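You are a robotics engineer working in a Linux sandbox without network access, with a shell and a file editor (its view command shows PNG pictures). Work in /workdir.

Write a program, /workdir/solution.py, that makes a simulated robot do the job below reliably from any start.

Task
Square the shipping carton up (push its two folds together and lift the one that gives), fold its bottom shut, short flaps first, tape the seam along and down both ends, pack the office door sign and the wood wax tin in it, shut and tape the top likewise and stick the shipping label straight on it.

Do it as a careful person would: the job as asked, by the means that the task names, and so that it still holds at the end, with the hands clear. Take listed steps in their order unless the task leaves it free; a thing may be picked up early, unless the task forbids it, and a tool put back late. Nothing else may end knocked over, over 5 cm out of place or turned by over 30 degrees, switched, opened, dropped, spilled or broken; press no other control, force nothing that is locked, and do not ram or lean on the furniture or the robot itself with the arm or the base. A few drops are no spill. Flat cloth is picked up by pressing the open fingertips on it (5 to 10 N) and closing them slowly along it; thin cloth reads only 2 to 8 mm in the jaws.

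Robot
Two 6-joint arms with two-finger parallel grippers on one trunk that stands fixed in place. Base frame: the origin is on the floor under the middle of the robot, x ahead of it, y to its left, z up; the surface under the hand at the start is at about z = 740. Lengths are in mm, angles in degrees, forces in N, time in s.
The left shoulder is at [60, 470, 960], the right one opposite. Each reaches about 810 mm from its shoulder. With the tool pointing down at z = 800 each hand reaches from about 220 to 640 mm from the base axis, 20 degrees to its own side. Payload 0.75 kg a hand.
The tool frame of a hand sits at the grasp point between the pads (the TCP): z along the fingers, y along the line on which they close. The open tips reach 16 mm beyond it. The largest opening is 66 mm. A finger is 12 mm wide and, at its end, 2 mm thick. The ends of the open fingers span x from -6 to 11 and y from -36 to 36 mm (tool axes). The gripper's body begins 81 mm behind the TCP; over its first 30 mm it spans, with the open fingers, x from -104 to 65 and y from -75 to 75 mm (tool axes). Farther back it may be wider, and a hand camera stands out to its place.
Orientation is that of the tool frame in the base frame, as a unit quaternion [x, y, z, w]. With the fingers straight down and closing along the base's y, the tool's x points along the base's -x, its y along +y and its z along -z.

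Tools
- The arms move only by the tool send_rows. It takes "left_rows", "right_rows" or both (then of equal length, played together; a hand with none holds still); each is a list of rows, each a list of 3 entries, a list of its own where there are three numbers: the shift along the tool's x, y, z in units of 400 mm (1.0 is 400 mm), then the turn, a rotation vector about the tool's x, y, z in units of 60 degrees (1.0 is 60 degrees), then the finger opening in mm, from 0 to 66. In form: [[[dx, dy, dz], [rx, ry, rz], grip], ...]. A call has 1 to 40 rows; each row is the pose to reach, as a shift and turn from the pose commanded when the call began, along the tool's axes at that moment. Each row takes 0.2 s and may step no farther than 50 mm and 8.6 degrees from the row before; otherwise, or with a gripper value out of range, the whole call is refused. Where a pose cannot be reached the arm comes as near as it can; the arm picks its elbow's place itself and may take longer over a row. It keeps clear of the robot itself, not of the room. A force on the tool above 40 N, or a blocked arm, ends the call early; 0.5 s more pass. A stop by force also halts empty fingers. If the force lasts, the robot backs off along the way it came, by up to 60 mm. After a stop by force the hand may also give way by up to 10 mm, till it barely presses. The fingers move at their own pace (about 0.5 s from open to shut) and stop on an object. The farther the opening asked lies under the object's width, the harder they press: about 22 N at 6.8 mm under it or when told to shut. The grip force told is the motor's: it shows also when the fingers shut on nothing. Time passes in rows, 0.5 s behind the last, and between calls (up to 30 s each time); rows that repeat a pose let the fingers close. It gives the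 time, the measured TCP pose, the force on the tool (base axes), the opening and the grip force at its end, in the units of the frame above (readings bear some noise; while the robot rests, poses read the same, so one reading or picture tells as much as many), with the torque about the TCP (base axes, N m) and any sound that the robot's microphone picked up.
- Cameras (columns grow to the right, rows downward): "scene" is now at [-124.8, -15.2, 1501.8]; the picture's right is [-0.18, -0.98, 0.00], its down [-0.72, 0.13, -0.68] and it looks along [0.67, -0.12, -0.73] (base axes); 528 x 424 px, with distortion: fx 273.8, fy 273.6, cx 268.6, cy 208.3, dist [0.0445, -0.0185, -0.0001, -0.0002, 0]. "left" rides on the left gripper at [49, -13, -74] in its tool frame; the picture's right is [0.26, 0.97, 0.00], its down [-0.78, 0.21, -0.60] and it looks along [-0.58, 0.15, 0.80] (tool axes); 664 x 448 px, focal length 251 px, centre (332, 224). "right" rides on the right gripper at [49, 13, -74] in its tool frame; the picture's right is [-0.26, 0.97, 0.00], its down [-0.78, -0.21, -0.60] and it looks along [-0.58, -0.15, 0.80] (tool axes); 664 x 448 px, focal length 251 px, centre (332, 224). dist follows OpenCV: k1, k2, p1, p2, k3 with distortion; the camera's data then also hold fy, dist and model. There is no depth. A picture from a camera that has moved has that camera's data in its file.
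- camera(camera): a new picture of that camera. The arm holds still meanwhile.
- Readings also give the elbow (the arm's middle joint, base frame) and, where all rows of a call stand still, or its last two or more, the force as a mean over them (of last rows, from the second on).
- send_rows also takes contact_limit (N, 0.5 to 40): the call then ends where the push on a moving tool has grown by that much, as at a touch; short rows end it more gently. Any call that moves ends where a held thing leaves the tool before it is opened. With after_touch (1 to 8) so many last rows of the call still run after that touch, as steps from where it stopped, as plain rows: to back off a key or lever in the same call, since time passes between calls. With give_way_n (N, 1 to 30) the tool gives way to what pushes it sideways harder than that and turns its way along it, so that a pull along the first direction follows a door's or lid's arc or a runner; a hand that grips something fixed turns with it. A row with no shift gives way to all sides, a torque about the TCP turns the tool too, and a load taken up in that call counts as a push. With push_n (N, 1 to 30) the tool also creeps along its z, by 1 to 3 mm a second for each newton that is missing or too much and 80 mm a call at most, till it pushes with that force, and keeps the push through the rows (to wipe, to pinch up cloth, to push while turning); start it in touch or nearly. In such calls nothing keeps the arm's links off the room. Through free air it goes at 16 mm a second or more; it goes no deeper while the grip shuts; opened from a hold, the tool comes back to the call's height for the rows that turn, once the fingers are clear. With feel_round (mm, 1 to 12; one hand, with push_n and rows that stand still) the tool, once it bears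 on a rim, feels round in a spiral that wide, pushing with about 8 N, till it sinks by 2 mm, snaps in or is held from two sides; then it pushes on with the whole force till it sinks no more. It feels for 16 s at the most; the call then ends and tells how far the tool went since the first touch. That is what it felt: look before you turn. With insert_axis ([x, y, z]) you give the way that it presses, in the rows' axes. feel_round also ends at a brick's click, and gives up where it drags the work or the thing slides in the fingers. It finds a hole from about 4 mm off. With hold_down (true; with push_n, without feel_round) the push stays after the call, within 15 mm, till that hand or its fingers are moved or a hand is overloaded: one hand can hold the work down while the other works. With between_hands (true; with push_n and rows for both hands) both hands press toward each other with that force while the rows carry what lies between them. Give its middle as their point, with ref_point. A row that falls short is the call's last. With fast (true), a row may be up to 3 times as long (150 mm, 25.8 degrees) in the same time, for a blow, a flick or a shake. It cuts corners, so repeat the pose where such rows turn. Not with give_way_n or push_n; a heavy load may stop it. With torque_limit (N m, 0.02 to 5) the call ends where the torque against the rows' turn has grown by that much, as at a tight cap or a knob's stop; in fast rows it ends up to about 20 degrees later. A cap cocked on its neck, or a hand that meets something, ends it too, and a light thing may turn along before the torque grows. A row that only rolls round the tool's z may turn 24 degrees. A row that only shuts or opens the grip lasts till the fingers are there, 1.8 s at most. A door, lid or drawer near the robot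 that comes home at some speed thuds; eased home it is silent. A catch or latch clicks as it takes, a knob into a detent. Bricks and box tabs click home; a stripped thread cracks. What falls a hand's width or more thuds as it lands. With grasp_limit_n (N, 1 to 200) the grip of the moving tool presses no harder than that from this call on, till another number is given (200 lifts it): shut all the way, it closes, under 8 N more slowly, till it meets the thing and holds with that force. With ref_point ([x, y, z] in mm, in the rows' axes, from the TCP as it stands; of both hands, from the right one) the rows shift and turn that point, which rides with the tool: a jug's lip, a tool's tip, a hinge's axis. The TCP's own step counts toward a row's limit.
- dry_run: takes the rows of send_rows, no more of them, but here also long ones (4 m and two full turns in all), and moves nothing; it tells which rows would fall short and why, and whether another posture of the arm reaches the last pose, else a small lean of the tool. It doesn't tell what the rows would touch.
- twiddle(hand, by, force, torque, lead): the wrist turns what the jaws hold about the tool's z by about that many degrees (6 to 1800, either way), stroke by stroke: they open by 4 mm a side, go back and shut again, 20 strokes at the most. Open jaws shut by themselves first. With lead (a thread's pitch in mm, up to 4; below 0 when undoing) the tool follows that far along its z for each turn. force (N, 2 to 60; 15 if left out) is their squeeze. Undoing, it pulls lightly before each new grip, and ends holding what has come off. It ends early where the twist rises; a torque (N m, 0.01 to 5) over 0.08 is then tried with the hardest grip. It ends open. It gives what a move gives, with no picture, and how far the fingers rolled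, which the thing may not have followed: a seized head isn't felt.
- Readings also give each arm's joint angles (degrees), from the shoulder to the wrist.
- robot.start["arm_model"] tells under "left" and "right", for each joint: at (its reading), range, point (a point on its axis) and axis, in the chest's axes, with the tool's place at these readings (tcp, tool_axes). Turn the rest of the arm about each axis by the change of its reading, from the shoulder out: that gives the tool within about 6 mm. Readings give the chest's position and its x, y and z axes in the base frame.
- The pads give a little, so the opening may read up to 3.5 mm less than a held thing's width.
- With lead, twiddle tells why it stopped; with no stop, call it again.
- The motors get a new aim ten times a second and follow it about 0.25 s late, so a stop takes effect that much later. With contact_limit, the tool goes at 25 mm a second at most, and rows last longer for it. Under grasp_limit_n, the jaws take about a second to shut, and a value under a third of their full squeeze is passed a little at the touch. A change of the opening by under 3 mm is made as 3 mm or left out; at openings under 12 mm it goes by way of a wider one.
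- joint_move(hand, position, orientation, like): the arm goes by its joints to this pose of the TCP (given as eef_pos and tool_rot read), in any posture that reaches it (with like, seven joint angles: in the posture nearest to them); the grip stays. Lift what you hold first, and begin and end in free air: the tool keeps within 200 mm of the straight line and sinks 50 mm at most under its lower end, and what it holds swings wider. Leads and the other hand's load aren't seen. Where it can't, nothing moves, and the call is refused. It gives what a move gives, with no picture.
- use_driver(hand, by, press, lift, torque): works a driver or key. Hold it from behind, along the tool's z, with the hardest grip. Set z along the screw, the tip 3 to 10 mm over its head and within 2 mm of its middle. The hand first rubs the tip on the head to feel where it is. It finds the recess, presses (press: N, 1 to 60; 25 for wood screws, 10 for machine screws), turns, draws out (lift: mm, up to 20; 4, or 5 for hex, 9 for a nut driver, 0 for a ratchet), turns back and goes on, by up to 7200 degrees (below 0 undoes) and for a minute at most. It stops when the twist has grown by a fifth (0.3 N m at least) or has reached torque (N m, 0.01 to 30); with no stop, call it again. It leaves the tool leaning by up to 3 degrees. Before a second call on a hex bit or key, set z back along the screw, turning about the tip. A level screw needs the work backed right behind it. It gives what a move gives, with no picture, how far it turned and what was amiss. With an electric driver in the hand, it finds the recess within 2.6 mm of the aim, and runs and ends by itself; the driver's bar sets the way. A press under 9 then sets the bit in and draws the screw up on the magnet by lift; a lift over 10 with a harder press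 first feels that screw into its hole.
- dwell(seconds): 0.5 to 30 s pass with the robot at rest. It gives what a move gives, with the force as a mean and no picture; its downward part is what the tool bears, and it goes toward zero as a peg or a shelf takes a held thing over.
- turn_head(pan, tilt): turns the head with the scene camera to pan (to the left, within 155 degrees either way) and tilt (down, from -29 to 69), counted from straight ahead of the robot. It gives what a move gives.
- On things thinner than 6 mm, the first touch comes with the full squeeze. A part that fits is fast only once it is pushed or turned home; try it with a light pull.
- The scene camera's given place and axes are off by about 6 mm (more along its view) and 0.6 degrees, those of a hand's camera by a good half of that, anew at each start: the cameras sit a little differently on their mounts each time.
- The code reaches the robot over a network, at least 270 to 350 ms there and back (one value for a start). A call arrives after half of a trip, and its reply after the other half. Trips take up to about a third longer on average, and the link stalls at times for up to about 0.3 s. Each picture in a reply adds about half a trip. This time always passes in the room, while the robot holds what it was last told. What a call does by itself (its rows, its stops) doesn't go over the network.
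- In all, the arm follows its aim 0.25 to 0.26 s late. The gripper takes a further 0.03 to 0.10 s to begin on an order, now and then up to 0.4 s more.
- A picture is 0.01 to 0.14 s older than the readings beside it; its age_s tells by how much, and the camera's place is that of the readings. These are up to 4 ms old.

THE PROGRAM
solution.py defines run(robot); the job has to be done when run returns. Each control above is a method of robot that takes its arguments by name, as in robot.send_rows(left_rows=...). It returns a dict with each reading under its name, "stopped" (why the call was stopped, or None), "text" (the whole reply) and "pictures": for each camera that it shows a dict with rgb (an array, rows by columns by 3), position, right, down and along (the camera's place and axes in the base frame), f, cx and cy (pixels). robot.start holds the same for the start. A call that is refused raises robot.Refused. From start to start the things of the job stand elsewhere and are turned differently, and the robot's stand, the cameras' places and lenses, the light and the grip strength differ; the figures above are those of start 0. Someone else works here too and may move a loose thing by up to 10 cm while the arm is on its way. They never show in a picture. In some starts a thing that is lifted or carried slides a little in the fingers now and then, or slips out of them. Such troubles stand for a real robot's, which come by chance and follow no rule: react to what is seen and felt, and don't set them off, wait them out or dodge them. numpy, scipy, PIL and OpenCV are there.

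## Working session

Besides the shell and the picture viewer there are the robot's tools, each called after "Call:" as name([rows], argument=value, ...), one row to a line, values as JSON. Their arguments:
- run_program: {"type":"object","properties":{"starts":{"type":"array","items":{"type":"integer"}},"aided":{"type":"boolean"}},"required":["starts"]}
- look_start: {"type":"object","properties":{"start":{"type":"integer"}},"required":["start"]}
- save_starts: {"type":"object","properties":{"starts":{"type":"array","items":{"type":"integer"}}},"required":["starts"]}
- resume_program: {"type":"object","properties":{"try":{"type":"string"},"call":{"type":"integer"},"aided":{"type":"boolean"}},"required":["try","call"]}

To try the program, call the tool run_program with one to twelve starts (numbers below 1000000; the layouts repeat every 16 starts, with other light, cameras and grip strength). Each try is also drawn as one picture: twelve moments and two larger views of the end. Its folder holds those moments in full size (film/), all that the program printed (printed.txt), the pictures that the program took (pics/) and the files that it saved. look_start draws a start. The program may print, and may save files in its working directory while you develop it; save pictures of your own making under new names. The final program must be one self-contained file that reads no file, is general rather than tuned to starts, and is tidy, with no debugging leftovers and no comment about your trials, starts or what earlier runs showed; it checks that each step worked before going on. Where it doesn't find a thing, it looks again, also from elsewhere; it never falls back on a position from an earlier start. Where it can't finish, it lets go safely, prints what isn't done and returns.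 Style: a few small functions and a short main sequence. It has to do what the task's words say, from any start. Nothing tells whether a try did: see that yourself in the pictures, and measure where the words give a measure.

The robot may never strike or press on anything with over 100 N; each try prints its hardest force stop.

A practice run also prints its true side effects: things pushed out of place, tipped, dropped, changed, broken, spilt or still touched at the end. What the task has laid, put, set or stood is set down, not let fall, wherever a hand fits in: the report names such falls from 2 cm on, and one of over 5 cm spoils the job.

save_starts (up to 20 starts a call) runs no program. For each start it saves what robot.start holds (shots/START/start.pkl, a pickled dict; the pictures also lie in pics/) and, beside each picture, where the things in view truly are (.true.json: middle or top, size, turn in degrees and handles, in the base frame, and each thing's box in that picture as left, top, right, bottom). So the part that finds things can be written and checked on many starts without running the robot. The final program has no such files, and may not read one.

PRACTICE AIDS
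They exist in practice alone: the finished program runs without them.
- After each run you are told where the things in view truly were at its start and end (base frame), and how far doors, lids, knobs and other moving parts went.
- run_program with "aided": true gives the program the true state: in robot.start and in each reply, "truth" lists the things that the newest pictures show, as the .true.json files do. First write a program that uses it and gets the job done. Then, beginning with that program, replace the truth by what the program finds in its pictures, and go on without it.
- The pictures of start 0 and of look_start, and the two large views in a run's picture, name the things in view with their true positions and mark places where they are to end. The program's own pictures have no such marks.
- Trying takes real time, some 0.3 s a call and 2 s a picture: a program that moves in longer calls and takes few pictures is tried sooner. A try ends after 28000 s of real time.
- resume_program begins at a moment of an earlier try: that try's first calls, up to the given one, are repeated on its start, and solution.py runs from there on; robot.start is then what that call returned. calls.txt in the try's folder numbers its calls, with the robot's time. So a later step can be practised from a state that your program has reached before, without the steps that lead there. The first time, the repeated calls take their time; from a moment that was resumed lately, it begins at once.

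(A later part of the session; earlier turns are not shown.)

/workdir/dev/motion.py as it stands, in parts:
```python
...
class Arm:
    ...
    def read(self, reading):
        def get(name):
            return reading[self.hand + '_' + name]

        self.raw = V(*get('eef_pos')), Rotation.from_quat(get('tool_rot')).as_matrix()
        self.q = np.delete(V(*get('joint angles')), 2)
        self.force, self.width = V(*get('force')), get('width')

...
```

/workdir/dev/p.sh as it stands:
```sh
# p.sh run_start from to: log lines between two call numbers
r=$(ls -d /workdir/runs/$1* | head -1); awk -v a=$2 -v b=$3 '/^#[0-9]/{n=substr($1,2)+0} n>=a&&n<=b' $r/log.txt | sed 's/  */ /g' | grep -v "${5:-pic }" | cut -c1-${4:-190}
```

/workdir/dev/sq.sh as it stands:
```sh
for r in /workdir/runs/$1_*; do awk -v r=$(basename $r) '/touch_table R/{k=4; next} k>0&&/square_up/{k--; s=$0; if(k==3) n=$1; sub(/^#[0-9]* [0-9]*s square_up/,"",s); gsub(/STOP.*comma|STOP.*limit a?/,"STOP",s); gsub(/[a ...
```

Call:
run_program(starts=[18,19,20,21,22,23,41,26,27,28,29,30], aided=true)

```text
start 18: the program ran to its end; ended at 214 s after 106 calls; force stops 2, the hardest at 51 N; side effects: none; picture: runs/090_start18/film.png
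truly, at the start (base frame, mm): shipping carton middle [355.0, -152.0, 742.0], turned -75.0 degrees; office door sign middle [345.0, 70.0, 752.0], turned -141.0 degrees; shipping carton inside top [312.0, -164.0, 818.0], turned -75.0 degrees; wood wax tin middle [294.0, 224.0, 753.0], turned -170.0 degrees; shipping label middle [480.0, 108.0, 815.0], turned -103.0 degrees; shipping carton left wall middle [345.0, -118.0, 748.0], turned to 2.0 degrees (shut 90.0, open 0.0); shipping carton left bottom flap middle [263.0, -140.0, 748.0], turned to 0.0 degrees (shut 90.0, open 0.0); shipping carton front bottom flap middle [269.0, -175.0, 742.0], turned to 0.0 degrees (shut 90.0, open 0.0); shipping carton left top flap middle [427.0, -96.0, 748.0], turned to 0.0 degrees (shut 90.0, open 0.0); shipping carton front top flap middle [440.0, -129.0, 742.0], turned to 0.0 degrees (shut 90.0, open 0.0); shipping carton back wall middle [394.0, -297.0, 751.0], turned to 178.0 degrees (shut 90.0, open 0.0); shipping carton back bottom flap middle [308.0, -320.0, 751.0], turned to 0.0 degrees (shut 90.0, open 0.0); shipping carton back top flap middle [479.0, -273.0, 751.0], turned to 0.0 degrees (shut 90.0, open 0.0); label feeder middle [506.0, 102.0, 777.0], turned -103.0 degrees; leaflet middle [715.0, -195.0, 873.0], turned -96.0 degrees
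truly, at the end (base frame, mm): shipping carton middle [355.0, -152.0, 742.0], turned -75.0 degrees; office door sign middle [381.0, 130.0, 752.0], turned -132.0 degrees; shipping carton inside top [312.0, -164.0, 818.0], turned -75.0 degrees; wood wax tin middle [286.0, 328.0, 753.0], turned -96.0 degrees; shipping label middle [480.0, 108.0, 815.0], turned -103.0 degrees; shipping carton back bottom flap middle [308.0, -320.0, 751.0], turned to 0.0 degrees (shut 90.0, open 0.0); red tape gun middle [450.0, -567.0, 769.0], turned 7.0 degrees; shipping carton back wall middle [394.0, -297.0, 751.0], turned to 178.0 degrees (shut 90.0, open 0.0)
truly, parts that move: shipping carton left wall turns from 90 (shut) to 0 (open) degrees: 2 at the start, 2 to 2 on the way, 2 at the end; shipping carton left bottom flap turns from 90 (shut) to 0 (open) degrees: 0 at the start, 0 to 0 on the way, 0 at the end; shipping carton front bottom flap turns from 90 (shut) to 0 (open) degrees: 0 at the start, 0 to 0 on the way, 0 at the end; shipping carton left top flap turns from 90 (shut) to 0 (open) degrees: 0 at the start, 0 to 0 on the way, 0 at the end; shipping carton front top flap turns from 90 (shut) to 0 (open) degrees: 0 at the start, 0 to 0 on the way, 0 at the end; shipping carton back wall turns from 90 (shut) to 0 (open) degrees: 178 at the start, 178 to 178 on the way, 178 at the end; shipping carton back bottom flap turns from 90 (shut) to 0 (open) degrees: 0 at the start, 0 to 0 on the way, 0 at the end; shipping carton back top flap turns from 90 (shut) to 0 (open) degrees: 0 at the start, 0 to 0 on the way, 0 at the end
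Trouble: the door sign was missed
Trouble: stopped in row 3 (left hand): the force on the tool passed its limit at 51 N (the readings are from after the stop); the commanded pose is now the measured one
Trouble: stopped in row 3 (left hand): the force on the tool passed its limit at 45 N (the readings are from after the stop); the commanded pose is now the measured one
FAILED at make room
step 2 214s

start 19: the program ran to its end; ended at 1501 s after 603 calls; force stops 0; side effects: none; picture: runs/090_start19/film.png
truly, at the start (base frame, mm): shipping carton middle [494.0, -210.0, 742.0], turned -81.0 degrees; office door sign middle [368.0, 7.0, 752.0], turned 87.0 degrees; shipping carton inside top [450.0, -217.0, 818.0], turned -81.0 degrees; wood wax tin middle [475.0, -27.0, 753.0], turned -56.0 degrees; shipping label middle [505.0, 170.0, 815.0], turned -102.0 degrees; shipping carton left bottom flap middle [404.0, -189.0, 748.0], turned to 0.0 degrees (shut 90.0, open 0.0); shipping carton front bottom flap middle [406.0, -224.0, 742.0], turned to 0.0 degrees (shut 90.0, open 0.0); label feeder middle [530.0, 164.0, 777.0], turned -102.0 degrees; shipping carton left wall middle [488.0, -175.0, 748.0], turned to 2.0 degrees (shut 90.0, open 0.0); shipping carton back bottom flap middle [430.0, -372.0, 751.0], turned to 0.0 degrees (shut 90.0, open 0.0); shipping carton back wall middle [518.0, -358.0, 751.0], turned to 178.0 degrees (shut 90.0, open 0.0); shipping carton left top flap middle [572.0, -161.0, 748.0], turned to 0.0 degrees (shut 90.0, open 0.0); shipping carton front top flap middle [581.0, -195.0, 742.0], turned to 0.0 degrees (shut 90.0, open 0.0); shipping carton back top flap middle [605.0, -343.0, 751.0], turned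 to 0.0 degrees (shut 90.0, open 0.0)
truly, at the end (base frame, mm): shipping carton middle [295.0, -191.0, 792.0], turned 136.0 degrees; shipping label middle [364.0, -104.0, 845.0], turned -134.0 degrees; shipping carton front top flap middle [321.0, -163.0, 843.0], turned to 90.2 degrees (shut 90.0, open 0.0); shipping carton left top flap middle [399.0, -186.0, 838.0], turned to 91.1 degrees (shut 90.0, open 0.0); red tape gun middle [493.0, -564.0, 769.0], turned 16.0 degrees; shipping carton left wall middle [427.0, -211.0, 792.0], turned to 88.0 degrees (shut 90.0, open 0.0)
truly, parts that move: shipping carton left bottom flap turns from 90 (shut) to 0 (open) degrees: 0 at the start, -0.8 to 149.5 on the way, 89.7 at the end; shipping carton front bottom flap turns from 90 (shut) to 0 (open) degrees: 0 at the start, -27.9 to 90.3 on the way, 90 at the end; shipping carton left wall turns from 90 (shut) to 0 (open) degrees: 2 at the start, 2 to 135 on the way, 88 at the end; shipping carton back bottom flap turns from 90 (shut) to 0 (open) degrees: 0 at the start, -34 to 90.3 on the way, 90 at the end; shipping carton back wall turns from 90 (shut) to 0 (open) degrees: 178 at the start, 45 to 178 on the way, 92 at the end; shipping carton left top flap turns from 90 (shut) to 0 (open) degrees: 0 at the start, 0 to 151.3 on the way, 91.1 at the end; shipping carton front top flap turns from 90 (shut) to 0 (open) degrees: 0 at the start, -37.9 to 90.4 on the way, 90.2 at the end; shipping carton back top flap turns from 90 (shut) to 0 (open) degrees: 0 at the start, -29.8 to 90.4 on the way, 90.4 at the end
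Trouble: the wax tin was missed
step 19 1501s

start 20: the program ran to its end; ended at 1518 s after 609 calls; force stops 0; side effects: none; picture: runs/090_start20/film.png
truly, at the start (base frame, mm): shipping carton middle [396.0, -149.0, 742.0], turned -86.0 degrees; office door sign middle [396.0, 79.0, 752.0], turned -92.0 degrees; shipping carton inside top [351.0, -152.0, 818.0], turned -86.0 degrees; wood wax tin middle [425.0, 205.0, 753.0], turned -109.0 degrees; shipping label middle [539.0, 96.0, 815.0], turned -106.0 degrees; shipping carton left bottom flap middle [309.0, -119.0, 748.0], turned to 0.0 degrees (shut 90.0, open 0.0); shipping carton front bottom flap middle [307.0, -155.0, 742.0], turned to 0.0 degrees (shut 90.0, open 0.0); shipping carton left wall middle [394.0, -114.0, 748.0], turned to 2.0 degrees (shut 90.0, open 0.0); shipping carton left top flap middle [478.0, -109.0, 748.0], turned to 0.0 degrees (shut 90.0, open 0.0); shipping carton back bottom flap middle [317.0, -304.0, 751.0], turned to 0.0 degrees (shut 90.0, open 0.0); shipping carton front top flap middle [485.0, -143.0, 742.0], turned to 0.0 degrees (shut 90.0, open 0.0); shipping carton back wall middle [406.0, -299.0, 751.0], turned to 178.0 degrees (shut 90.0, open 0.0); shipping carton back top flap middle [494.0, -293.0, 751.0], turned to 0.0 degrees (shut 90.0, open 0.0); label feeder middle [564.0, 88.0, 777.0], turned -106.0 degrees
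truly, at the end (base frame, mm): shipping carton middle [282.0, -182.0, 792.0], turned 140.0 degrees; shipping label middle [347.0, -96.0, 845.0], turned -130.0 degrees; shipping carton front top flap middle [307.0, -153.0, 843.0], turned to 90.4 degrees (shut 90.0, open 0.0); red tape gun middle [495.0, -488.0, 769.0], turned 20.0 degrees; shipping carton left top flap middle [387.0, -171.0, 838.0], turned to 92.2 degrees (shut 90.0, open 0.0); shipping carton left wall middle [417.0, -195.0, 792.0], turned to 89.4 degrees (shut 90.0, open 0.0)
truly, parts that move: shipping carton left bottom flap turns from 90 (shut) to 0 (open) degrees: 0 at the start, -0.7 to 144.7 on the way, 89.7 at the end; shipping carton front bottom flap turns from 90 (shut) to 0 (open) degrees: 0 at the start, -32.2 to 90.3 on the way, 90 at the end; shipping carton left wall turns from 90 (shut) to 0 (open) degrees: 2 at the start, 2 to 135 on the way, 89.4 at the end; shipping carton left top flap turns from 90 (shut) to 0 (open) degrees: 0 at the start, 0 to 150.4 on the way, 92.2 at the end; shipping carton back bottom flap turns from 90 (shut) to 0 (open) degrees: 0 at the start, -24.8 to 90.3 on the way, 90 at the end; shipping carton front top flap turns from 90 (shut) to 0 (open) degrees: 0 at the start, -31.9 to 90.6 on the way, 90.4 at the end; shipping carton back wall turns from 90 (shut) to 0 (open) degrees: 178 at the start, 45 to 178 on the way, 90.6 at the end; shipping carton back top flap turns from 90 (shut) to 0 (open) degrees: 0 at the start, -24.2 to 90.6 on the way, 90.5 at the end
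Trouble: the short flap does not go down
step 19 1517s

start 21: the program ran to its end; ended at 1534 s after 599 calls; force stops 0; side effects: none; picture: runs/090_start21/film.png
truly, at the start (base frame, mm): office door sign middle [423.0, 36.0, 752.0], turned -43.0 degrees; shipping carton inside top [455.0, -180.0, 818.0], turned -79.0 degrees; wood wax tin middle [500.0, 219.0, 753.0], turned 106.0 degrees; shipping label middle [585.0, 96.0, 815.0], turned -97.0 degrees; shipping carton left bottom flap middle [409.0, -154.0, 748.0], turned to 0.0 degrees (shut 90.0, open 0.0); shipping carton front bottom flap middle [411.0, -189.0, 742.0], turned to 0.0 degrees (shut 90.0, open 0.0); shipping carton left wall middle [492.0, -137.0, 748.0], turned to 2.0 degrees (shut 90.0, open 0.0); shipping carton back bottom flap middle [440.0, -336.0, 751.0], turned to 0.0 degrees (shut 90.0, open 0.0); label feeder middle [611.0, 93.0, 777.0], turned -97.0 degrees; shipping carton left top flap middle [575.0, -121.0, 748.0], turned to 0.0 degrees (shut 90.0, open 0.0); shipping carton back wall middle [527.0, -319.0, 751.0], turned to 178.0 degrees (shut 90.0, open 0.0); shipping carton front top flap middle [586.0, -155.0, 742.0], turned to 0.0 degrees (shut 90.0, open 0.0); shipping carton back top flap middle [614.0, -302.0, 751.0], turned to 0.0 degrees (shut 90.0, open 0.0)
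truly, at the end (base frame, mm): shipping carton middle [295.0, -184.0, 792.0], turned 139.0 degrees; shipping label middle [362.0, -101.0, 845.0], turned -131.0 degrees; shipping carton front top flap middle [320.0, -155.0, 843.0], turned to 90.4 degrees (shut 90.0, open 0.0); red tape gun middle [477.0, -612.0, 769.0], turned 3.0 degrees; shipping carton left top flap middle [400.0, -175.0, 837.0], turned to 93.5 degrees (shut 90.0, open 0.0); shipping carton left wall middle [429.0, -200.0, 792.0], turned to 89.4 degrees (shut 90.0, open 0.0)
truly, parts that move: shipping carton left bottom flap turns from 90 (shut) to 0 (open) degrees: 0 at the start, -0.9 to 143.4 on the way, 89.7 at the end; shipping carton front bottom flap turns from 90 (shut) to 0 (open) degrees: 0 at the start, -33.4 to 90.3 on the way, 90 at the end; shipping carton left wall turns from 90 (shut) to 0 (open) degrees: 2 at the start, 2 to 135 on the way, 89.4 at the end; shipping carton back bottom flap turns from 90 (shut) to 0 (open) degrees: 0 at the start, -30.1 to 90.3 on the way, 90 at the end; shipping carton left top flap turns from 90 (shut) to 0 (open) degrees: 0 at the start, 0 to 152.4 on the way, 93.5 at the end; shipping carton back wall turns from 90 (shut) to 0 (open) degrees: 178 at the start, 45 to 178 on the way, 90.6 at the end; shipping carton front top flap turns from 90 (shut) to 0 (open) degrees: 0 at the start, -37 to 90.6 on the way, 90.4 at the end; shipping carton back top flap turns from 90 (shut) to 0 (open) degrees: 0 at the start, -26.7 to 90.7 on the way, 90.6 at the end
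Trouble: the wax tin is not in the carton
step 19 1533s

start 22: the program ran to its end; ended at 1177 s after 460 calls; force stops 0; side effects: none; picture: runs/090_start22/film.png
truly, at the start (base frame, mm): office door sign middle [460.0, -29.0, 752.0], turned -26.0 degrees; shipping carton inside top [504.0, -234.0, 818.0], turned -108.0 degrees; wood wax tin middle [385.0, 156.0, 753.0], turned 91.0 degrees; shipping label middle [550.0, 151.0, 815.0], turned -115.0 degrees; shipping carton front bottom flap middle [462.0, -221.0, 742.0], turned to 0.0 degrees (shut 90.0, open 0.0); shipping carton left bottom flap middle [476.0, -189.0, 748.0], turned to 0.0 degrees (shut 90.0, open 0.0); shipping carton back bottom flap middle [415.0, -363.0, 751.0], turned to 0.0 degrees (shut 90.0, open 0.0); shipping carton left wall middle [557.0, -215.0, 748.0], turned to 2.0 degrees (shut 90.0, open 0.0); shipping carton back wall middle [500.0, -391.0, 751.0], turned to 178.0 degrees (shut 90.0, open 0.0); label feeder middle [574.0, 140.0, 777.0], turned -115.0 degrees; shipping carton left top flap middle [638.0, -241.0, 748.0], turned to 0.0 degrees (shut 90.0, open 0.0); shipping carton front top flap middle [631.0, -276.0, 742.0], turned to 0.0 degrees (shut 90.0, open 0.0); shipping carton back top flap middle [585.0, -418.0, 751.0], turned to 0.0 degrees (shut 90.0, open 0.0)
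truly, at the end (base frame, mm): shipping carton middle [352.0, -170.0, 793.0], turned 148.0 degrees; office door sign middle [408.0, -70.0, 759.0], turned -28.0 degrees; shipping carton inside top [392.0, -105.0, 748.0], turned 148.0 degrees; wood wax tin middle [373.0, -131.0, 757.0], turned 130.0 degrees; shipping label middle [550.0, 151.0, 815.0], turned -115.0 degrees; shipping carton front top flap middle [347.0, -178.0, 881.0], turned to -15.0 degrees (shut 90.0, open 0.0)
truly, parts that move: shipping carton front bottom flap turns from 90 (shut) to 0 (open) degrees: 0 at the start, -34 to 90.3 on the way, 89.9 at the end; shipping carton left bottom flap turns from 90 (shut) to 0 (open) degrees: 0 at the start, -1.4 to 151.2 on the way, 89.7 at the end; shipping carton back bottom flap turns from 90 (shut) to 0 (open) degrees: 0 at the start, -31.8 to 90.4 on the way, 89.7 at the end; shipping carton left wall turns from 90 (shut) to 0 (open) degrees: 2 at the start, 2 to 135 on the way, 87.4 at the end; shipping carton back wall turns from 90 (shut) to 0 (open) degrees: 178 at the start, 45 to 178 on the way, 92.6 at the end; shipping carton left top flap turns from 90 (shut) to 0 (open) degrees: 0 at the start, 0 to 123.9 on the way, 74.5 at the end; shipping carton front top flap turns from 90 (shut) to 0 (open) degrees: 0 at the start, -34 to 2.9 on the way, -15 at the end; shipping carton back top flap turns from 90 (shut) to 0 (open) degrees: 0 at the start, -24.8 to 3.5 on the way, -9.4 at the end
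Trouble: the short flap does not go down
Trouble: the short flap does not go down
Trouble: the short flap does not go down
FAILED at fold the first short top flap
step 14 1176s

start 23: the program ran to its end; ended at 1499 s after 615 calls; force stops 0; side effects: none; picture: runs/090_start23/film.png
truly, at the start (base frame, mm): shipping carton middle [388.0, -162.0, 742.0], turned -87.0 degrees; office door sign middle [330.0, 81.0, 752.0], turned 8.0 degrees; shipping carton inside top [343.0, -164.0, 818.0], turned -87.0 degrees; wood wax tin middle [567.0, 235.0, 753.0], turned -64.0 degrees; shipping label middle [536.0, 91.0, 815.0], turned -84.0 degrees; shipping carton left bottom flap middle [301.0, -131.0, 748.0], turned to 0.0 degrees (shut 90.0, open 0.0); shipping carton left wall middle [386.0, -127.0, 748.0], turned to 2.0 degrees (shut 90.0, open 0.0); shipping carton front bottom flap middle [299.0, -166.0, 742.0], turned to 0.0 degrees (shut 90.0, open 0.0); shipping carton left top flap middle [471.0, -123.0, 748.0], turned to 0.0 degrees (shut 90.0, open 0.0); shipping carton front top flap middle [476.0, -158.0, 742.0], turned to 0.0 degrees (shut 90.0, open 0.0); shipping carton back bottom flap middle [306.0, -316.0, 751.0], turned to 0.0 degrees (shut 90.0, open 0.0); shipping carton back wall middle [394.0, -312.0, 751.0], turned to 178.0 degrees (shut 90.0, open 0.0); label feeder middle [561.0, 94.0, 777.0], turned -84.0 degrees; shipping carton back top flap middle [483.0, -308.0, 751.0], turned to 0.0 degrees (shut 90.0, open 0.0)
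truly, at the end (base frame, mm): shipping carton middle [281.0, -180.0, 792.0], turned 141.0 degrees; shipping label middle [341.0, -89.0, 845.0], turned -129.0 degrees; red tape gun middle [475.0, -528.0, 769.0], turned 23.0 degrees; shipping carton front top flap middle [305.0, -150.0, 843.0], turned to 90.3 degrees (shut 90.0, open 0.0); shipping carton left top flap middle [386.0, -165.0, 838.0], turned to 92.2 degrees (shut 90.0, open 0.0); shipping carton left wall middle [416.0, -188.0, 792.0], turned to 89.2 degrees (shut 90.0, open 0.0)
truly, parts that move: shipping carton left bottom flap turns from 90 (shut) to 0 (open) degrees: 0 at the start, -0.3 to 144.9 on the way, 89.7 at the end; shipping carton left wall turns from 90 (shut) to 0 (open) degrees: 2 at the start, 2 to 135 on the way, 89.2 at the end; shipping carton front bottom flap turns from 90 (shut) to 0 (open) degrees: 0 at the start, -32.7 to 90.3 on the way, 90 at the end; shipping carton left top flap turns from 90 (shut) to 0 (open) degrees: 0 at the start, 0 to 152.4 on the way, 92.2 at the end; shipping carton front top flap turns from 90 (shut) to 0 (open) degrees: 0 at the start, -28.9 to 90.5 on the way, 90.3 at the end; shipping carton back bottom flap turns from 90 (shut) to 0 (open) degrees: 0 at the start, -25.8 to 90.3 on the way, 90 at the end; shipping carton back wall turns from 90 (shut) to 0 (open) degrees: 178 at the start, 45 to 178 on the way, 90.8 at the end; shipping carton back top flap turns from 90 (shut) to 0 (open) degrees: 0 at the start, -28.1 to 90.5 on the way, 90.4 at the end
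Trouble: the short flap does not go down
step 19 1499s

start 41: the program ran to its end; ended at 1599 s after 657 calls; force stops 0; side effects: order label is still touched; picture: runs/090_start41/film.png
truly, at the start (base frame, mm): shipping carton middle [415.0, -100.0, 742.0], turned -73.0 degrees; office door sign middle [335.0, 72.0, 752.0], turned 10.0 degrees; shipping carton inside top [373.0, -113.0, 818.0], turned -73.0 degrees; wood wax tin middle [391.0, 204.0, 753.0], turned 66.0 degrees; shipping label middle [545.0, 128.0, 815.0], turned -69.0 degrees; shipping carton back bottom flap middle [374.0, -270.0, 751.0], turned to 0.0 degrees (shut 90.0, open 0.0); shipping carton back wall middle [459.0, -244.0, 751.0], turned to 178.0 degrees (shut 90.0, open 0.0); shipping carton front bottom flap middle [330.0, -126.0, 742.0], turned to 0.0 degrees (shut 90.0, open 0.0); shipping carton left bottom flap middle [324.0, -92.0, 748.0], turned to 0.0 degrees (shut 90.0, open 0.0); label feeder middle [569.0, 138.0, 777.0], turned -69.0 degrees; shipping carton left wall middle [405.0, -67.0, 748.0], turned to 2.0 degrees (shut 90.0, open 0.0); shipping carton back top flap middle [544.0, -218.0, 751.0], turned to 0.0 degrees (shut 90.0, open 0.0); shipping carton front top flap middle [500.0, -74.0, 742.0], turned to 0.0 degrees (shut 90.0, open 0.0); shipping carton left top flap middle [486.0, -42.0, 748.0], turned to 0.0 degrees (shut 90.0, open 0.0); red tape gun middle [476.0, -458.0, 769.0], turned 11.0 degrees; leaflet middle [781.0, -224.0, 873.0], turned -97.0 degrees
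truly, at the end (base frame, mm): shipping carton middle [288.0, -181.0, 793.0], turned 142.0 degrees; shipping label middle [352.0, -93.0, 845.0], turned -129.0 degrees; shipping carton back top flap middle [359.0, -90.0, 843.0], turned to 90.4 degrees (shut 90.0, open 0.0); shipping carton right top flap middle [278.0, -75.0, 838.0], turned to 91.0 degrees (shut 90.0, open 0.0); shipping carton front top flap middle [312.0, -151.0, 843.0], turned to 90.3 degrees (shut 90.0, open 0.0); shipping carton right wall middle [247.0, -51.0, 792.0], turned to 89.4 degrees (shut 90.0, open 0.0); label feeder middle [569.0, 138.0, 777.0], turned -69.0 degrees; red tape gun middle [480.0, -456.0, 769.0], turned 12.0 degrees
truly, parts that move: shipping carton back bottom flap turns from 90 (shut) to 0 (open) degrees: 0 at the start, -24.3 to 90.4 on the way, 90 at the end; shipping carton back wall turns from 90 (shut) to 0 (open) degrees: 178 at the start, 45 to 178 on the way, 90.6 at the end; shipping carton front bottom flap turns from 90 (shut) to 0 (open) degrees: 0 at the start, -33.8 to 90.4 on the way, 90 at the end; shipping carton left bottom flap turns from 90 (shut) to 0 (open) degrees: 0 at the start, -0.9 to 147.6 on the way, 89.7 at the end; shipping carton left wall turns from 90 (shut) to 0 (open) degrees: 2 at the start, 2 to 135 on the way, 89.4 at the end; shipping carton back top flap turns from 90 (shut) to 0 (open) degrees: 0 at the start, -25.3 to 90.5 on the way, 90.4 at the end; shipping carton front top flap turns from 90 (shut) to 0 (open) degrees: 0 at the start, -30.8 to 90.5 on the way, 90.3 at the end; shipping carton left top flap turns from 90 (shut) to 0 (open) degrees: 0 at the start, 0 to 152.5 on the way, 92.3 at the end
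Trouble: stopped in row 4 (left hand): the held thing left the tool; the commanded pose is now the measured one
Trouble: the short flap does not go down
8, hold=1)
    ~~~~~~~~^^^^^^^^^^^^^^^^^^^^^^^^^^^^^^^^^^^^^^^^^^^^^^^^
  File "solution.py", line 372, in move
    stopped = self.push_on(**args)
  File "solution.py", line 367, in push_on
    stopped = self.play({h: d[:n] for h, d in dense.items()}, args)
  File "solution.py", line 1798, in play
    st=_play(self,dense,options)
  File "solution.py", line 342, in play
    reply = self.call('send_rows', **rows, **options)
  File "solution.py", line 1779, in call
    if t0>200: raise RuntimeError('slow simulator')
               ^^^^^^^^^^^^^^^^^^^^^^^^^^^^^^^^^^^^
RuntimeError: slow simulator

step 18 1596s

start 26: the program ran to its end; ended at 1527 s after 632 calls; force stops 0; side effects: none; picture: runs/090_start26/film.png
truly, at the start (base frame, mm): office door sign middle [439.0, 135.0, 752.0], turned -179.0 degrees; shipping carton inside top [466.0, -121.0, 818.0], turned -128.0 degrees; wood wax tin middle [360.0, 17.0, 753.0], turned 102.0 degrees; shipping label middle [595.0, 135.0, 815.0], turned -126.0 degrees; shipping carton back bottom flap middle [338.0, -211.0, 751.0], turned to 0.0 degrees (shut 90.0, open 0.0); shipping carton right bottom flap middle [320.0, -241.0, 744.0], turned to -0.0 degrees (shut 90.0, open 0.0); shipping carton back wall middle [408.0, -266.0, 751.0], turned to 178.0 degrees (shut 90.0, open 0.0); shipping carton front bottom flap middle [431.0, -93.0, 742.0], turned to 0.0 degrees (shut 90.0, open 0.0); shipping carton left bottom flap middle [456.0, -68.0, 748.0], turned to 0.0 degrees (shut 90.0, open 0.0); shipping carton back top flap middle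 [478.0, -321.0, 751.0], turned to 0.0 degrees (shut 90.0, open 0.0); shipping carton left wall middle [523.0, -121.0, 748.0], turned to 2.0 degrees (shut 90.0, open 0.0); label feeder middle [616.0, 120.0, 777.0], turned -126.0 degrees; shipping carton front top flap middle [571.0, -203.0, 742.0], turned to 0.0 degrees (shut 90.0, open 0.0); shipping carton left top flap middle [589.0, -173.0, 748.0], turned to 0.0 degrees (shut 90.0, open 0.0)
truly, at the end (base frame, mm): shipping carton middle [289.0, -188.0, 792.0], turned 135.0 degrees; shipping label middle [368.0, -106.0, 845.0], turned -134.0 degrees; shipping carton front top flap middle [316.0, -161.0, 843.0], turned to 90.3 degrees (shut 90.0, open 0.0); shipping carton left top flap middle [394.0, -185.0, 838.0], turned to 91.2 degrees (shut 90.0, open 0.0); shipping carton left wall middle [422.0, -211.0, 792.0], turned to 89.0 degrees (shut 90.0, open 0.0); red tape gun middle [526.0, -550.0, 769.0], turned 19.0 degrees
truly, parts that move: shipping carton back bottom flap turns from 90 (shut) to 0 (open) degrees: 0 at the start, -31 to 90.3 on the way, 90 at the end; shipping carton right bottom flap turns from 90 (shut) to 0 (open) degrees: -0 at the start, -1.1 to 143.5 on the way, 89.7 at the end; shipping carton back wall turns from 90 (shut) to 0 (open) degrees: 178 at the start, 45 to 178 on the way, 91 at the end; shipping carton front bottom flap turns from 90 (shut) to 0 (open) degrees: 0 at the start, -32.6 to 90.3 on the way, 90 at the end; shipping carton left bottom flap turns from 90 (shut) to 0 (open) degrees: 0 at the start, 0 to 143.2 on the way, 89.7 at the end; shipping carton back top flap turns from 90 (shut) to 0 (open) degrees: 0 at the start, -28.3 to 90.4 on the way, 90.4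 at the end; shipping carton left wall turns from 90 (shut) to 0 (open) degrees: 2 at the start, 2 to 135 on the way, 89 at the end; shipping carton front top flap turns from 90 (shut) to 0 (open) degrees: 0 at the start, -38.5 to 90.4 on the way, 90.3 at the end
Trouble: the short flap does not go down
step 19 1526s

start 27: the program ran to its end; ended at 1451 s after 594 calls; force stops 0; side effects: none; picture: runs/090_start27/film.png
truly, at the start (base frame, mm): shipping carton middle [456.0, -57.0, 742.0], turned -79.0 degrees; office door sign middle [393.0, 158.0, 752.0], turned 173.0 degrees; shipping carton inside top [412.0, -65.0, 818.0], turned -79.0 degrees; wood wax tin middle [447.0, 309.0, 753.0], turned -99.0 degrees; shipping label middle [560.0, 192.0, 815.0], turned -80.0 degrees; label feeder middle [585.0, 196.0, 777.0], turned -80.0 degrees; shipping carton left bottom flap middle [366.0, -39.0, 748.0], turned to 0.0 degrees (shut 90.0, open 0.0); shipping carton front bottom flap middle [368.0, -74.0, 742.0], turned to 0.0 degrees (shut 90.0, open 0.0); shipping carton back bottom flap middle [397.0, -221.0, 751.0], turned to 0.0 degrees (shut 90.0, open 0.0); shipping carton left wall middle [449.0, -22.0, 748.0], turned to 2.0 degrees (shut 90.0, open 0.0); shipping carton back wall middle [484.0, -204.0, 751.0], turned to 178.0 degrees (shut 90.0, open 0.0); shipping carton left top flap middle [532.0, -6.0, 748.0], turned to 0.0 degrees (shut 90.0, open 0.0); shipping carton front top flap middle [543.0, -40.0, 742.0], turned to 0.0 degrees (shut 90.0, open 0.0); shipping carton back top flap middle [571.0, -187.0, 751.0], turned to 0.0 degrees (shut 90.0, open 0.0)
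truly, at the end (base frame, mm): shipping carton middle [273.0, -182.0, 792.0], turned 139.0 degrees; shipping label middle [346.0, -94.0, 845.0], turned -130.0 degrees; shipping carton front top flap middle [298.0, -153.0, 843.0], turned to 90.3 degrees (shut 90.0, open 0.0); red tape gun middle [488.0, -457.0, 769.0], turned 32.0 degrees; shipping carton left top flap middle [379.0, -172.0, 838.0], turned to 91.0 degrees (shut 90.0, open 0.0); shipping carton left wall middle [408.0, -197.0, 792.0], turned to 89.5 degrees (shut 90.0, open 0.0)
truly, parts that move: shipping carton left bottom flap turns from 90 (shut) to 0 (open) degrees: 0 at the start, 0 to 144 on the way, 89.7 at the end; shipping carton front bottom flap turns from 90 (shut) to 0 (open) degrees: 0 at the start, -34 to 90.4 on the way, 90 at the end; shipping carton back bottom flap turns from 90 (shut) to 0 (open) degrees: 0 at the start, -29.7 to 90.4 on the way, 90 at the end; shipping carton left wall turns from 90 (shut) to 0 (open) degrees: 2 at the start, 2 to 135 on the way, 89.5 at the end; shipping carton back wall turns from 90 (shut) to 0 (open) degrees: 178 at the start, 45 to 178 on the way, 90.5 at the end; shipping carton left top flap turns from 90 (shut) to 0 (open) degrees: 0 at the start, 0 to 149.6 on the way, 91 at the end; shipping carton front top flap turns from 90 (shut) to 0 (open) degrees: 0 at the start, -38.1 to 90.5 on the way, 90.3 at the end; shipping carton back top flap turns from 90 (shut) to 0 (open) degrees: 0 at the start, -31.1 to 90.5 on the way, 90.4 at the end
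Trouble: stopped in row 12 (right hand): the held thing left the tool; the commanded pose is now the measured one
step 19 1451s

start 28: the program ran to its end; ended at 1393 s after 581 calls; force stops 0; side effects: none; picture: runs/090_start28/film.png
truly, at the start (base frame, mm): shipping carton middle [420.0, -105.0, 742.0], turned -90.0 degrees; office door sign middle [384.0, 41.0, 752.0], turned 176.0 degrees; shipping carton inside top [375.0, -105.0, 818.0], turned -90.0 degrees; wood wax tin middle [342.0, 157.0, 753.0], turned -52.0 degrees; shipping label middle [520.0, 160.0, 815.0], turned -90.0 degrees; shipping carton left bottom flap middle [335.0, -70.0, 748.0], turned to 0.0 degrees (shut 90.0, open 0.0); shipping carton front bottom flap middle [331.0, -105.0, 742.0], turned to 0.0 degrees (shut 90.0, open 0.0); shipping carton left wall middle [420.0, -70.0, 748.0], turned to 2.0 degrees (shut 90.0, open 0.0); shipping carton back bottom flap middle [331.0, -255.0, 751.0], turned to 0.0 degrees (shut 90.0, open 0.0); shipping carton back wall middle [420.0, -255.0, 751.0], turned to 178.0 degrees (shut 90.0, open 0.0); shipping carton left top flap middle [505.0, -70.0, 748.0], turned to 0.0 degrees (shut 90.0, open 0.0); shipping carton front top flap middle [509.0, -105.0, 742.0], turned to 0.0 degrees (shut 90.0, open 0.0); shipping carton back top flap middle [509.0, -255.0, 751.0], turned to 0.0 degrees (shut 90.0, open 0.0); label feeder middle [546.0, 160.0, 777.0], turned -90.0 degrees
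truly, at the end (base frame, mm): shipping carton middle [284.0, -176.0, 792.0], turned 142.0 degrees; shipping label middle [346.0, -81.0, 845.0], turned -128.0 degrees; red tape gun middle [445.0, -522.0, 769.0], turned 11.0 degrees; shipping carton front top flap middle [307.0, -145.0, 843.0], turned to 90.3 degrees (shut 90.0, open 0.0); shipping carton left top flap middle [389.0, -160.0, 838.0], turned to 91.7 degrees (shut 90.0, open 0.0)
truly, parts that move: shipping carton left bottom flap turns from 90 (shut) to 0 (open) degrees: 0 at the start, -0.2 to 137.7 on the way, 89.7 at the end; shipping carton front bottom flap turns from 90 (shut) to 0 (open) degrees: 0 at the start, -33.4 to 90.3 on the way, 90 at the end; shipping carton left wall turns from 90 (shut) to 0 (open) degrees: 2 at the start, 2 to 135 on the way, 89.7 at the end; shipping carton back bottom flap turns from 90 (shut) to 0 (open) degrees: 0 at the start, -30.3 to 90.3 on the way, 90 at the end; shipping carton back wall turns from 90 (shut) to 0 (open) degrees: 178 at the start, 45 to 178 on the way, 90.3 at the end; shipping carton left top flap turns from 90 (shut) to 0 (open) degrees: 0 at the start, 0 to 151.7 on the way, 91.7 at the end; shipping carton front top flap turns from 90 (shut) to 0 (open) degrees: 0 at the start, -26.7 to 90.5 on the way, 90.3 at the end; shipping carton back top flap turns from 90 (shut) to 0 (open) degrees: 0 at the start, -32.2 to 90.5 on the way, 90.4 at the end
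step 19 1392s

start 29: the program ran to its end; ended at 1493 s after 606 calls; force stops 0; side effects: none; picture: runs/090_start29/film.png
truly, at the start (base frame, mm): shipping carton middle [469.0, -147.0, 742.0], turned -75.0 degrees; office door sign middle [474.0, 88.0, 752.0], turned 19.0 degrees; shipping carton inside top [426.0, -158.0, 818.0], turned -75.0 degrees; wood wax tin middle [444.0, 184.0, 753.0], turned 113.0 degrees; shipping label middle [640.0, 133.0, 815.0], turned -108.0 degrees; shipping carton left bottom flap middle [378.0, -135.0, 748.0], turned to 0.0 degrees (shut 90.0, open 0.0); shipping carton front bottom flap middle [383.0, -170.0, 742.0], turned to 0.0 degrees (shut 90.0, open 0.0); shipping carton left wall middle [460.0, -113.0, 748.0], turned to 2.0 degrees (shut 90.0, open 0.0); shipping carton back bottom flap middle [421.0, -315.0, 751.0], turned to 0.0 degrees (shut 90.0, open 0.0); shipping carton back wall middle [507.0, -292.0, 751.0], turned to 178.0 degrees (shut 90.0, open 0.0); shipping carton left top flap middle [542.0, -92.0, 748.0], turned to 0.0 degrees (shut 90.0, open 0.0); shipping carton front top flap middle [555.0, -125.0, 742.0], turned to 0.0 degrees (shut 90.0, open 0.0); label feeder middle [665.0, 125.0, 777.0], turned -108.0 degrees; shipping carton back top flap middle [593.0, -270.0, 751.0], turned to 0.0 degrees (shut 90.0, open 0.0)
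truly, at the end (base frame, mm): shipping carton middle [348.0, -218.0, 792.0], turned 129.0 degrees; shipping label middle [431.0, -144.0, 845.0], turned -140.0 degrees; shipping carton front top flap middle [378.0, -194.0, 843.0], turned to 90.2 degrees (shut 90.0, open 0.0); shipping carton left top flap middle [452.0, -226.0, 839.0], turned to 90.8 degrees (shut 90.0, open 0.0); shipping carton left wall middle [477.0, -255.0, 792.0], turned to 88.0 degrees (shut 90.0, open 0.0)
truly, parts that move: shipping carton left bottom flap turns from 90 (shut) to 0 (open) degrees: 0 at the start, -0.2 to 147.1 on the way, 89.7 at the end; shipping carton front bottom flap turns from 90 (shut) to 0 (open) degrees: 0 at the start, -33.4 to 90.3 on the way, 90 at the end; shipping carton left wall turns from 90 (shut) to 0 (open) degrees: 2 at the start, 2 to 135 on the way, 88 at the end; shipping carton back bottom flap turns from 90 (shut) to 0 (open) degrees: 0 at the start, -33.8 to 90.3 on the way, 90 at the end; shipping carton back wall turns from 90 (shut) to 0 (open) degrees: 178 at the start, 45 to 178 on the way, 92 at the end; shipping carton left top flap turns from 90 (shut) to 0 (open) degrees: 0 at the start, -0.1 to 150.8 on the way, 90.8 at the end; shipping carton front top flap turns from 90 (shut) to 0 (open) degrees: 0 at the start, -37.7 to 90.4 on the way, 90.2 at the end; shipping carton back top flap turns from 90 (shut) to 0 (open) degrees: 0 at the start, -24.9 to 90.4 on the way, 90.3 at the end
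Trouble: the short flap does not go down
step 19 1492s

start 30: the program ran to its end; ended at 1686 s after 695 calls; force stops 0; side effects: none; picture: runs/090_start30/film.png
truly, at the start (base frame, mm): office door sign middle [349.0, 54.0, 752.0], turned -11.0 degrees; shipping carton inside top [449.0, -225.0, 818.0], turned -103.0 degrees; wood wax tin middle [335.0, -47.0, 753.0], turned 79.0 degrees; shipping label middle [535.0, 46.0, 815.0], turned -117.0 degrees; label feeder middle [558.0, 35.0, 777.0], turned -117.0 degrees; shipping carton front bottom flap middle [406.0, -215.0, 742.0], turned to 0.0 degrees (shut 90.0, open 0.0); shipping carton left bottom flap middle [418.0, -182.0, 748.0], turned to 0.0 degrees (shut 90.0, open 0.0); shipping carton back bottom flap middle [373.0, -361.0, 751.0], turned to 0.0 degrees (shut 90.0, open 0.0); shipping carton left wall middle [501.0, -201.0, 748.0], turned to 2.0 degrees (shut 90.0, open 0.0); shipping carton back wall middle [459.0, -381.0, 751.0], turned to 178.0 degrees (shut 90.0, open 0.0); shipping carton left top flap middle [583.0, -220.0, 748.0], turned to 0.0 degrees (shut 90.0, open 0.0); shipping carton front top flap middle [579.0, -255.0, 742.0], turned to 0.0 degrees (shut 90.0, open 0.0); shipping carton back top flap middle [546.0, -401.0, 751.0], turned to 0.0 degrees (shut 90.0, open 0.0); leaflet middle [739.0, -322.0, 873.0], turned -92.0 degrees
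truly, at the end (base frame, mm): shipping carton middle [274.0, -184.0, 792.0], turned 139.0 degrees; shipping label middle [348.0, -92.0, 845.0], turned -131.0 degrees; red tape gun middle [456.0, -606.0, 769.0], turned 11.0 degrees; shipping carton front top flap middle [299.0, -155.0, 843.0], turned to 90.4 degrees (shut 90.0, open 0.0); shipping carton left top flap middle [379.0, -174.0, 838.0], turned to 92.0 degrees (shut 90.0, open 0.0); shipping carton left wall middle [408.0, -199.0, 792.0], turned to 88.8 degrees (shut 90.0, open 0.0)
truly, parts that move: shipping carton front bottom flap turns from 90 (shut) to 0 (open) degrees: 0 at the start, -33.5 to 90.3 on the way, 90 at the end; shipping carton left bottom flap turns from 90 (shut) to 0 (open) degrees: 0 at the start, -0.3 to 140.9 on the way, 89.7 at the end; shipping carton back bottom flap turns from 90 (shut) to 0 (open) degrees: 0 at the start, -30.3 to 90.3 on the way, 90 at the end; shipping carton left wall turns from 90 (shut) to 0 (open) degrees: 2 at the start, 2 to 135 on the way, 88.8 at the end; shipping carton back wall turns from 90 (shut) to 0 (open) degrees: 178 at the start, 45 to 178 on the way, 91.2 at the end; shipping carton left top flap turns from 90 (shut) to 0 (open) degrees: 0 at the start, 0 to 152 on the way, 92 at the end; shipping carton front top flap turns from 90 (shut) to 0 (open) degrees: 0 at the start, -34.9 to 90.5 on the way, 90.4 at the end; shipping carton back top flap turns from 90 (shut) to 0 (open) degrees: 0 at the start, -27.6 to 90.4 on the way, 90.4 at the end
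Trouble: the door sign was missed
Trouble: stopped in row 15 (right hand): the held thing left the tool; the commanded pose is now the measured one
Trouble: the short flap does not go down
step 19 1685s
```

```bash
cd /workdir/runs; grep -H "SLOW" 090*/log.txt | sed 's/\/log.txt//; s/090_start//; s/ *SLOW//; s/ s real//' | paste -sd' '; python3 - <<'EOF'
import glob,re
for f in sorted(glob.glob('090*/log.txt')):
    L=open(f).read().splitlines(); step=0; out=[]
    for i,l in enumerate(L):
        if l.startswith('==='): step=l.split()[1]
        m=re.match(r'#(\d+) \d+s fold_short_flap ([LR])\[(\d+) (-?\d+) (\d+)\] e\[(.*?)\] F\[(.*?)\]',l)
        if m and i+1<len(L):
            n=re.match(r'#(\d+)',L[i+1])
            if n and int(n.group(1))==int(m.group(1))+2 and 'fold_short' in L[i+1]:
                top=921 if int(step)<10 else 847
                out.append('%s:#%s d%d F%s'%(step,m.group(1),top-int(m.group(5))+16,m.group(7).split()[2]))
    print(f[9:11],' | '.join(out))
EOF
```

```text
28: 26 29: 57 41: 95 41: 391
18 
19 6:#183 d49 F3 | 7:#201 d43 F4 | 14:#428 d48 F3 | 15:#446 d54 F2
20 6:#158 d39 F4 | 7:#176 d42 F3 | 14:#403 d23 F21 | 14:#423 d48 F2 | 15:#451 d55 F2
21 6:#170 d40 F4 | 7:#188 d41 F3 | 14:#426 d47 F3 | 15:#444 d55 F1
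22 6:#166 d47 F3 | 7:#184 d42 F3 | 14:#400 d24 F21 | 14:#420 d24 F18 | 14:#450 d25 F22
23 6:#161 d43 F3 | 7:#179 d42 F3 | 14:#409 d24 F21 | 14:#429 d50 F3 | 15:#447 d50 F2
26 6:#203 d42 F3 | 7:#221 d45 F3 | 14:#437 d25 F19 | 14:#457 d56 F3 | 15:#475 d53 F2
27 6:#149 d42 F5 | 7:#167 d43 F3 | 14:#386 d55 F3 | 15:#404 d52 F2
28 6:#167 d41 F2 | 7:#185 d43 F2 | 14:#406 d48 F2 | 15:#424 d55 F2
29 6:#170 d47 F4 | 7:#188 d46 F3 | 14:#409 d25 F17 | 14:#429 d49 F3 | 15:#447 d52 F1
30 6:#207 d39 F4 | 7:#225 d43 F3 | 14:#490 d26 F20 | 14:#510 d49 F3 | 15:#528 d52 F2
41 6:#191 d41 F3 | 7:#209 d44 F2 | 14:#459 d23 F21 | 14:#479 d55 F4 | 15:#497 d50 F2
```

```bash
cd /workdir/dev; for a in "22 391 401" "22 417 420" "20 400 403" "20 421 423" "28 404 406"; do set -- $a; sh p.sh 090_start$1 $2 $3 170 | sed 's/fold_short_flap //; s/ t90//; s/ [lrBf]bf=[-0-9]*//g; s/ lw=[0-9]*//' | grep -v "^ CARTON.*0\.[0-6]"; done; python3 - <<'EOF'
from PIL import Image
import glob
print([f.split('/')[-1] for f in sorted(glob.glob('/workdir/runs/090_start22/film/*'))])
EOF
```

```text
 CARTON upright 0.83 [408 -76 -34 91 -14 0 -7 0] C[372 -145 792] y146 ftf=-11
#392 989s L[300 78 985] e[-1 4 -10] F[-3 5 0] w48 R[432 -233 1001] e[-3 -4 -8] F[-4 -3 -2] w44 Btf=-8 C[372 -145 792] y146 ftf=-11
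#393 991s L[318 -11 965] e[2 3 -11] F[-4 8 -2] w48 R[503 -147 979] e[-1 -4 -11] F[-5 -3 -1] w44 Btf=-8 C[372 -145 792] y146 ftf=-11
#395 993s L[317 -13 886] e[1 2 -5] F[0 -1 1] w48 R[505 -146 912] e[0 -5 -8] F[-2 0 1] w44 Btf=-8 C[372 -145 792] y146 ftf=-11
#396 994s L[317 -12 885] e[1 2 -6] F[0 1 0] w48 R[505 -142 917] e[0 0 -3] F[-7 -4 -1] w44 Btf=-8 C[372 -145 792] y146 ftf=-11
#397 995s L[316 -13 887] e[0 2 -4] F[-2 5 0] w48 Btf=-8 C[372 -145 792] y146 ftf=-11
#398 997s L[316 -15 888] e[0 -1 -3] F[3 -5 4] w3 Btf=-8 C[367 -145 792] y145 ftf=-11
#399 1005s R[462 -106 852] e[-4 9 -5] F[5 6 4] w0 Btf=-8 C[355 -150 792] y141 ftf=-11 ltf=96
#400 1008s R[476 -99 839] e[-11 34 31] F[-6 3 21] w0 Btf=-14 C[355 -150 793] y141 ftf=-11 ltf=115
#417 1052s L[308 -14 884] e[0 2 -7] F[3 -6 -1] w48 R[488 -156 920] e[1 0 1] F[-4 -2 0] w44 Btf=-10 C[356 -150 792] y142 ftf=-11 ltf=69
 MOVED wood wax tin [381 -114 757] [373 -110 757] 0
#418 1054s L[307 -13 886] e[-1 3 -5] F[0 2 1] w3 Btf=-10 C[347 -146 792] y140 ftf=-11 ltf=69
#419 1062s R[450 -122 856] e[1 4 -1] F[5 5 2] w0 Btf=-10 C[337 -149 793] y138 ftf=-11 ltf=91
#420 1065s R[464 -118 839] e[-6 28 31] F[-4 4 18] w0 Btf=-15 C[339 -150 794] y139 ftf=-11 ltf=123
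#400 994s L[247 -27 882] e[-1 2 -9] F[1 -2 -1] w48 R[431 -165 913] e[-2 -1 -6] F[2 1 1] w44 Btf=-7 C[291 -158 792] y143 ftf=-13
#401 996s L[247 -27 882] e[-1 2 -9] F[1 -5 1] w2 Btf=-7 C[290 -157 792] y143 ftf=-13
#402 1004s R[394 -131 859] e[0 4 2] F[6 6 3] w0 Btf=-7 C[273 -161 793] y140 ftf=-13 ltf=87 rtf=1
#403 1007s R[407 -123 840] e[-7 29 32] F[-3 5 21] w0 Btf=-13 C[273 -162 794] y140 ftf=-13 ltf=122
#421 1053s L[236 -31 891] e[-1 -1 0] F[-2 6 1] w2 Btf=-8 C[274 -161 793] y140 ftf=-13 ltf=73
#422 1061s R[374 -142 854] e[-2 2 -3] F[4 3 0] w0 Btf=-8 C[269 -163 793] y139 ftf=-13 ltf=93
#423 1064s R[386 -151 815] e[-9 9 7] F[-1 2 2] w0 Btf=-8 C[270 -163 793] y139 ftf=-13 ltf=149
#404 965s L[245 -28 890] e[-2 -1 -1] F[-2 5 0] w2 Btf=-10 C[291 -156 793] y145 ftf=-8
#405 973s R[401 -125 858] e[5 3 1] F[5 4 3] w0 Btf=-10 C[285 -157 793] y145 ftf=-8 ltf=87 rtf=2
#406 976s R[410 -133 815] e[-6 12 7] F[-2 2 2] w0 Btf=-10 C[288 -158 793] y144 ftf=-8 ltf=151
['00_0s.png', '01_136s.png', '02_268s.png', '03_458s.png', '04_609s.png', '05_761s.png', '06_792s.png', '07_869s.png', '08_951s.png', '09_1048s.png', '10_1103s.png', '11_1177s.png']
```

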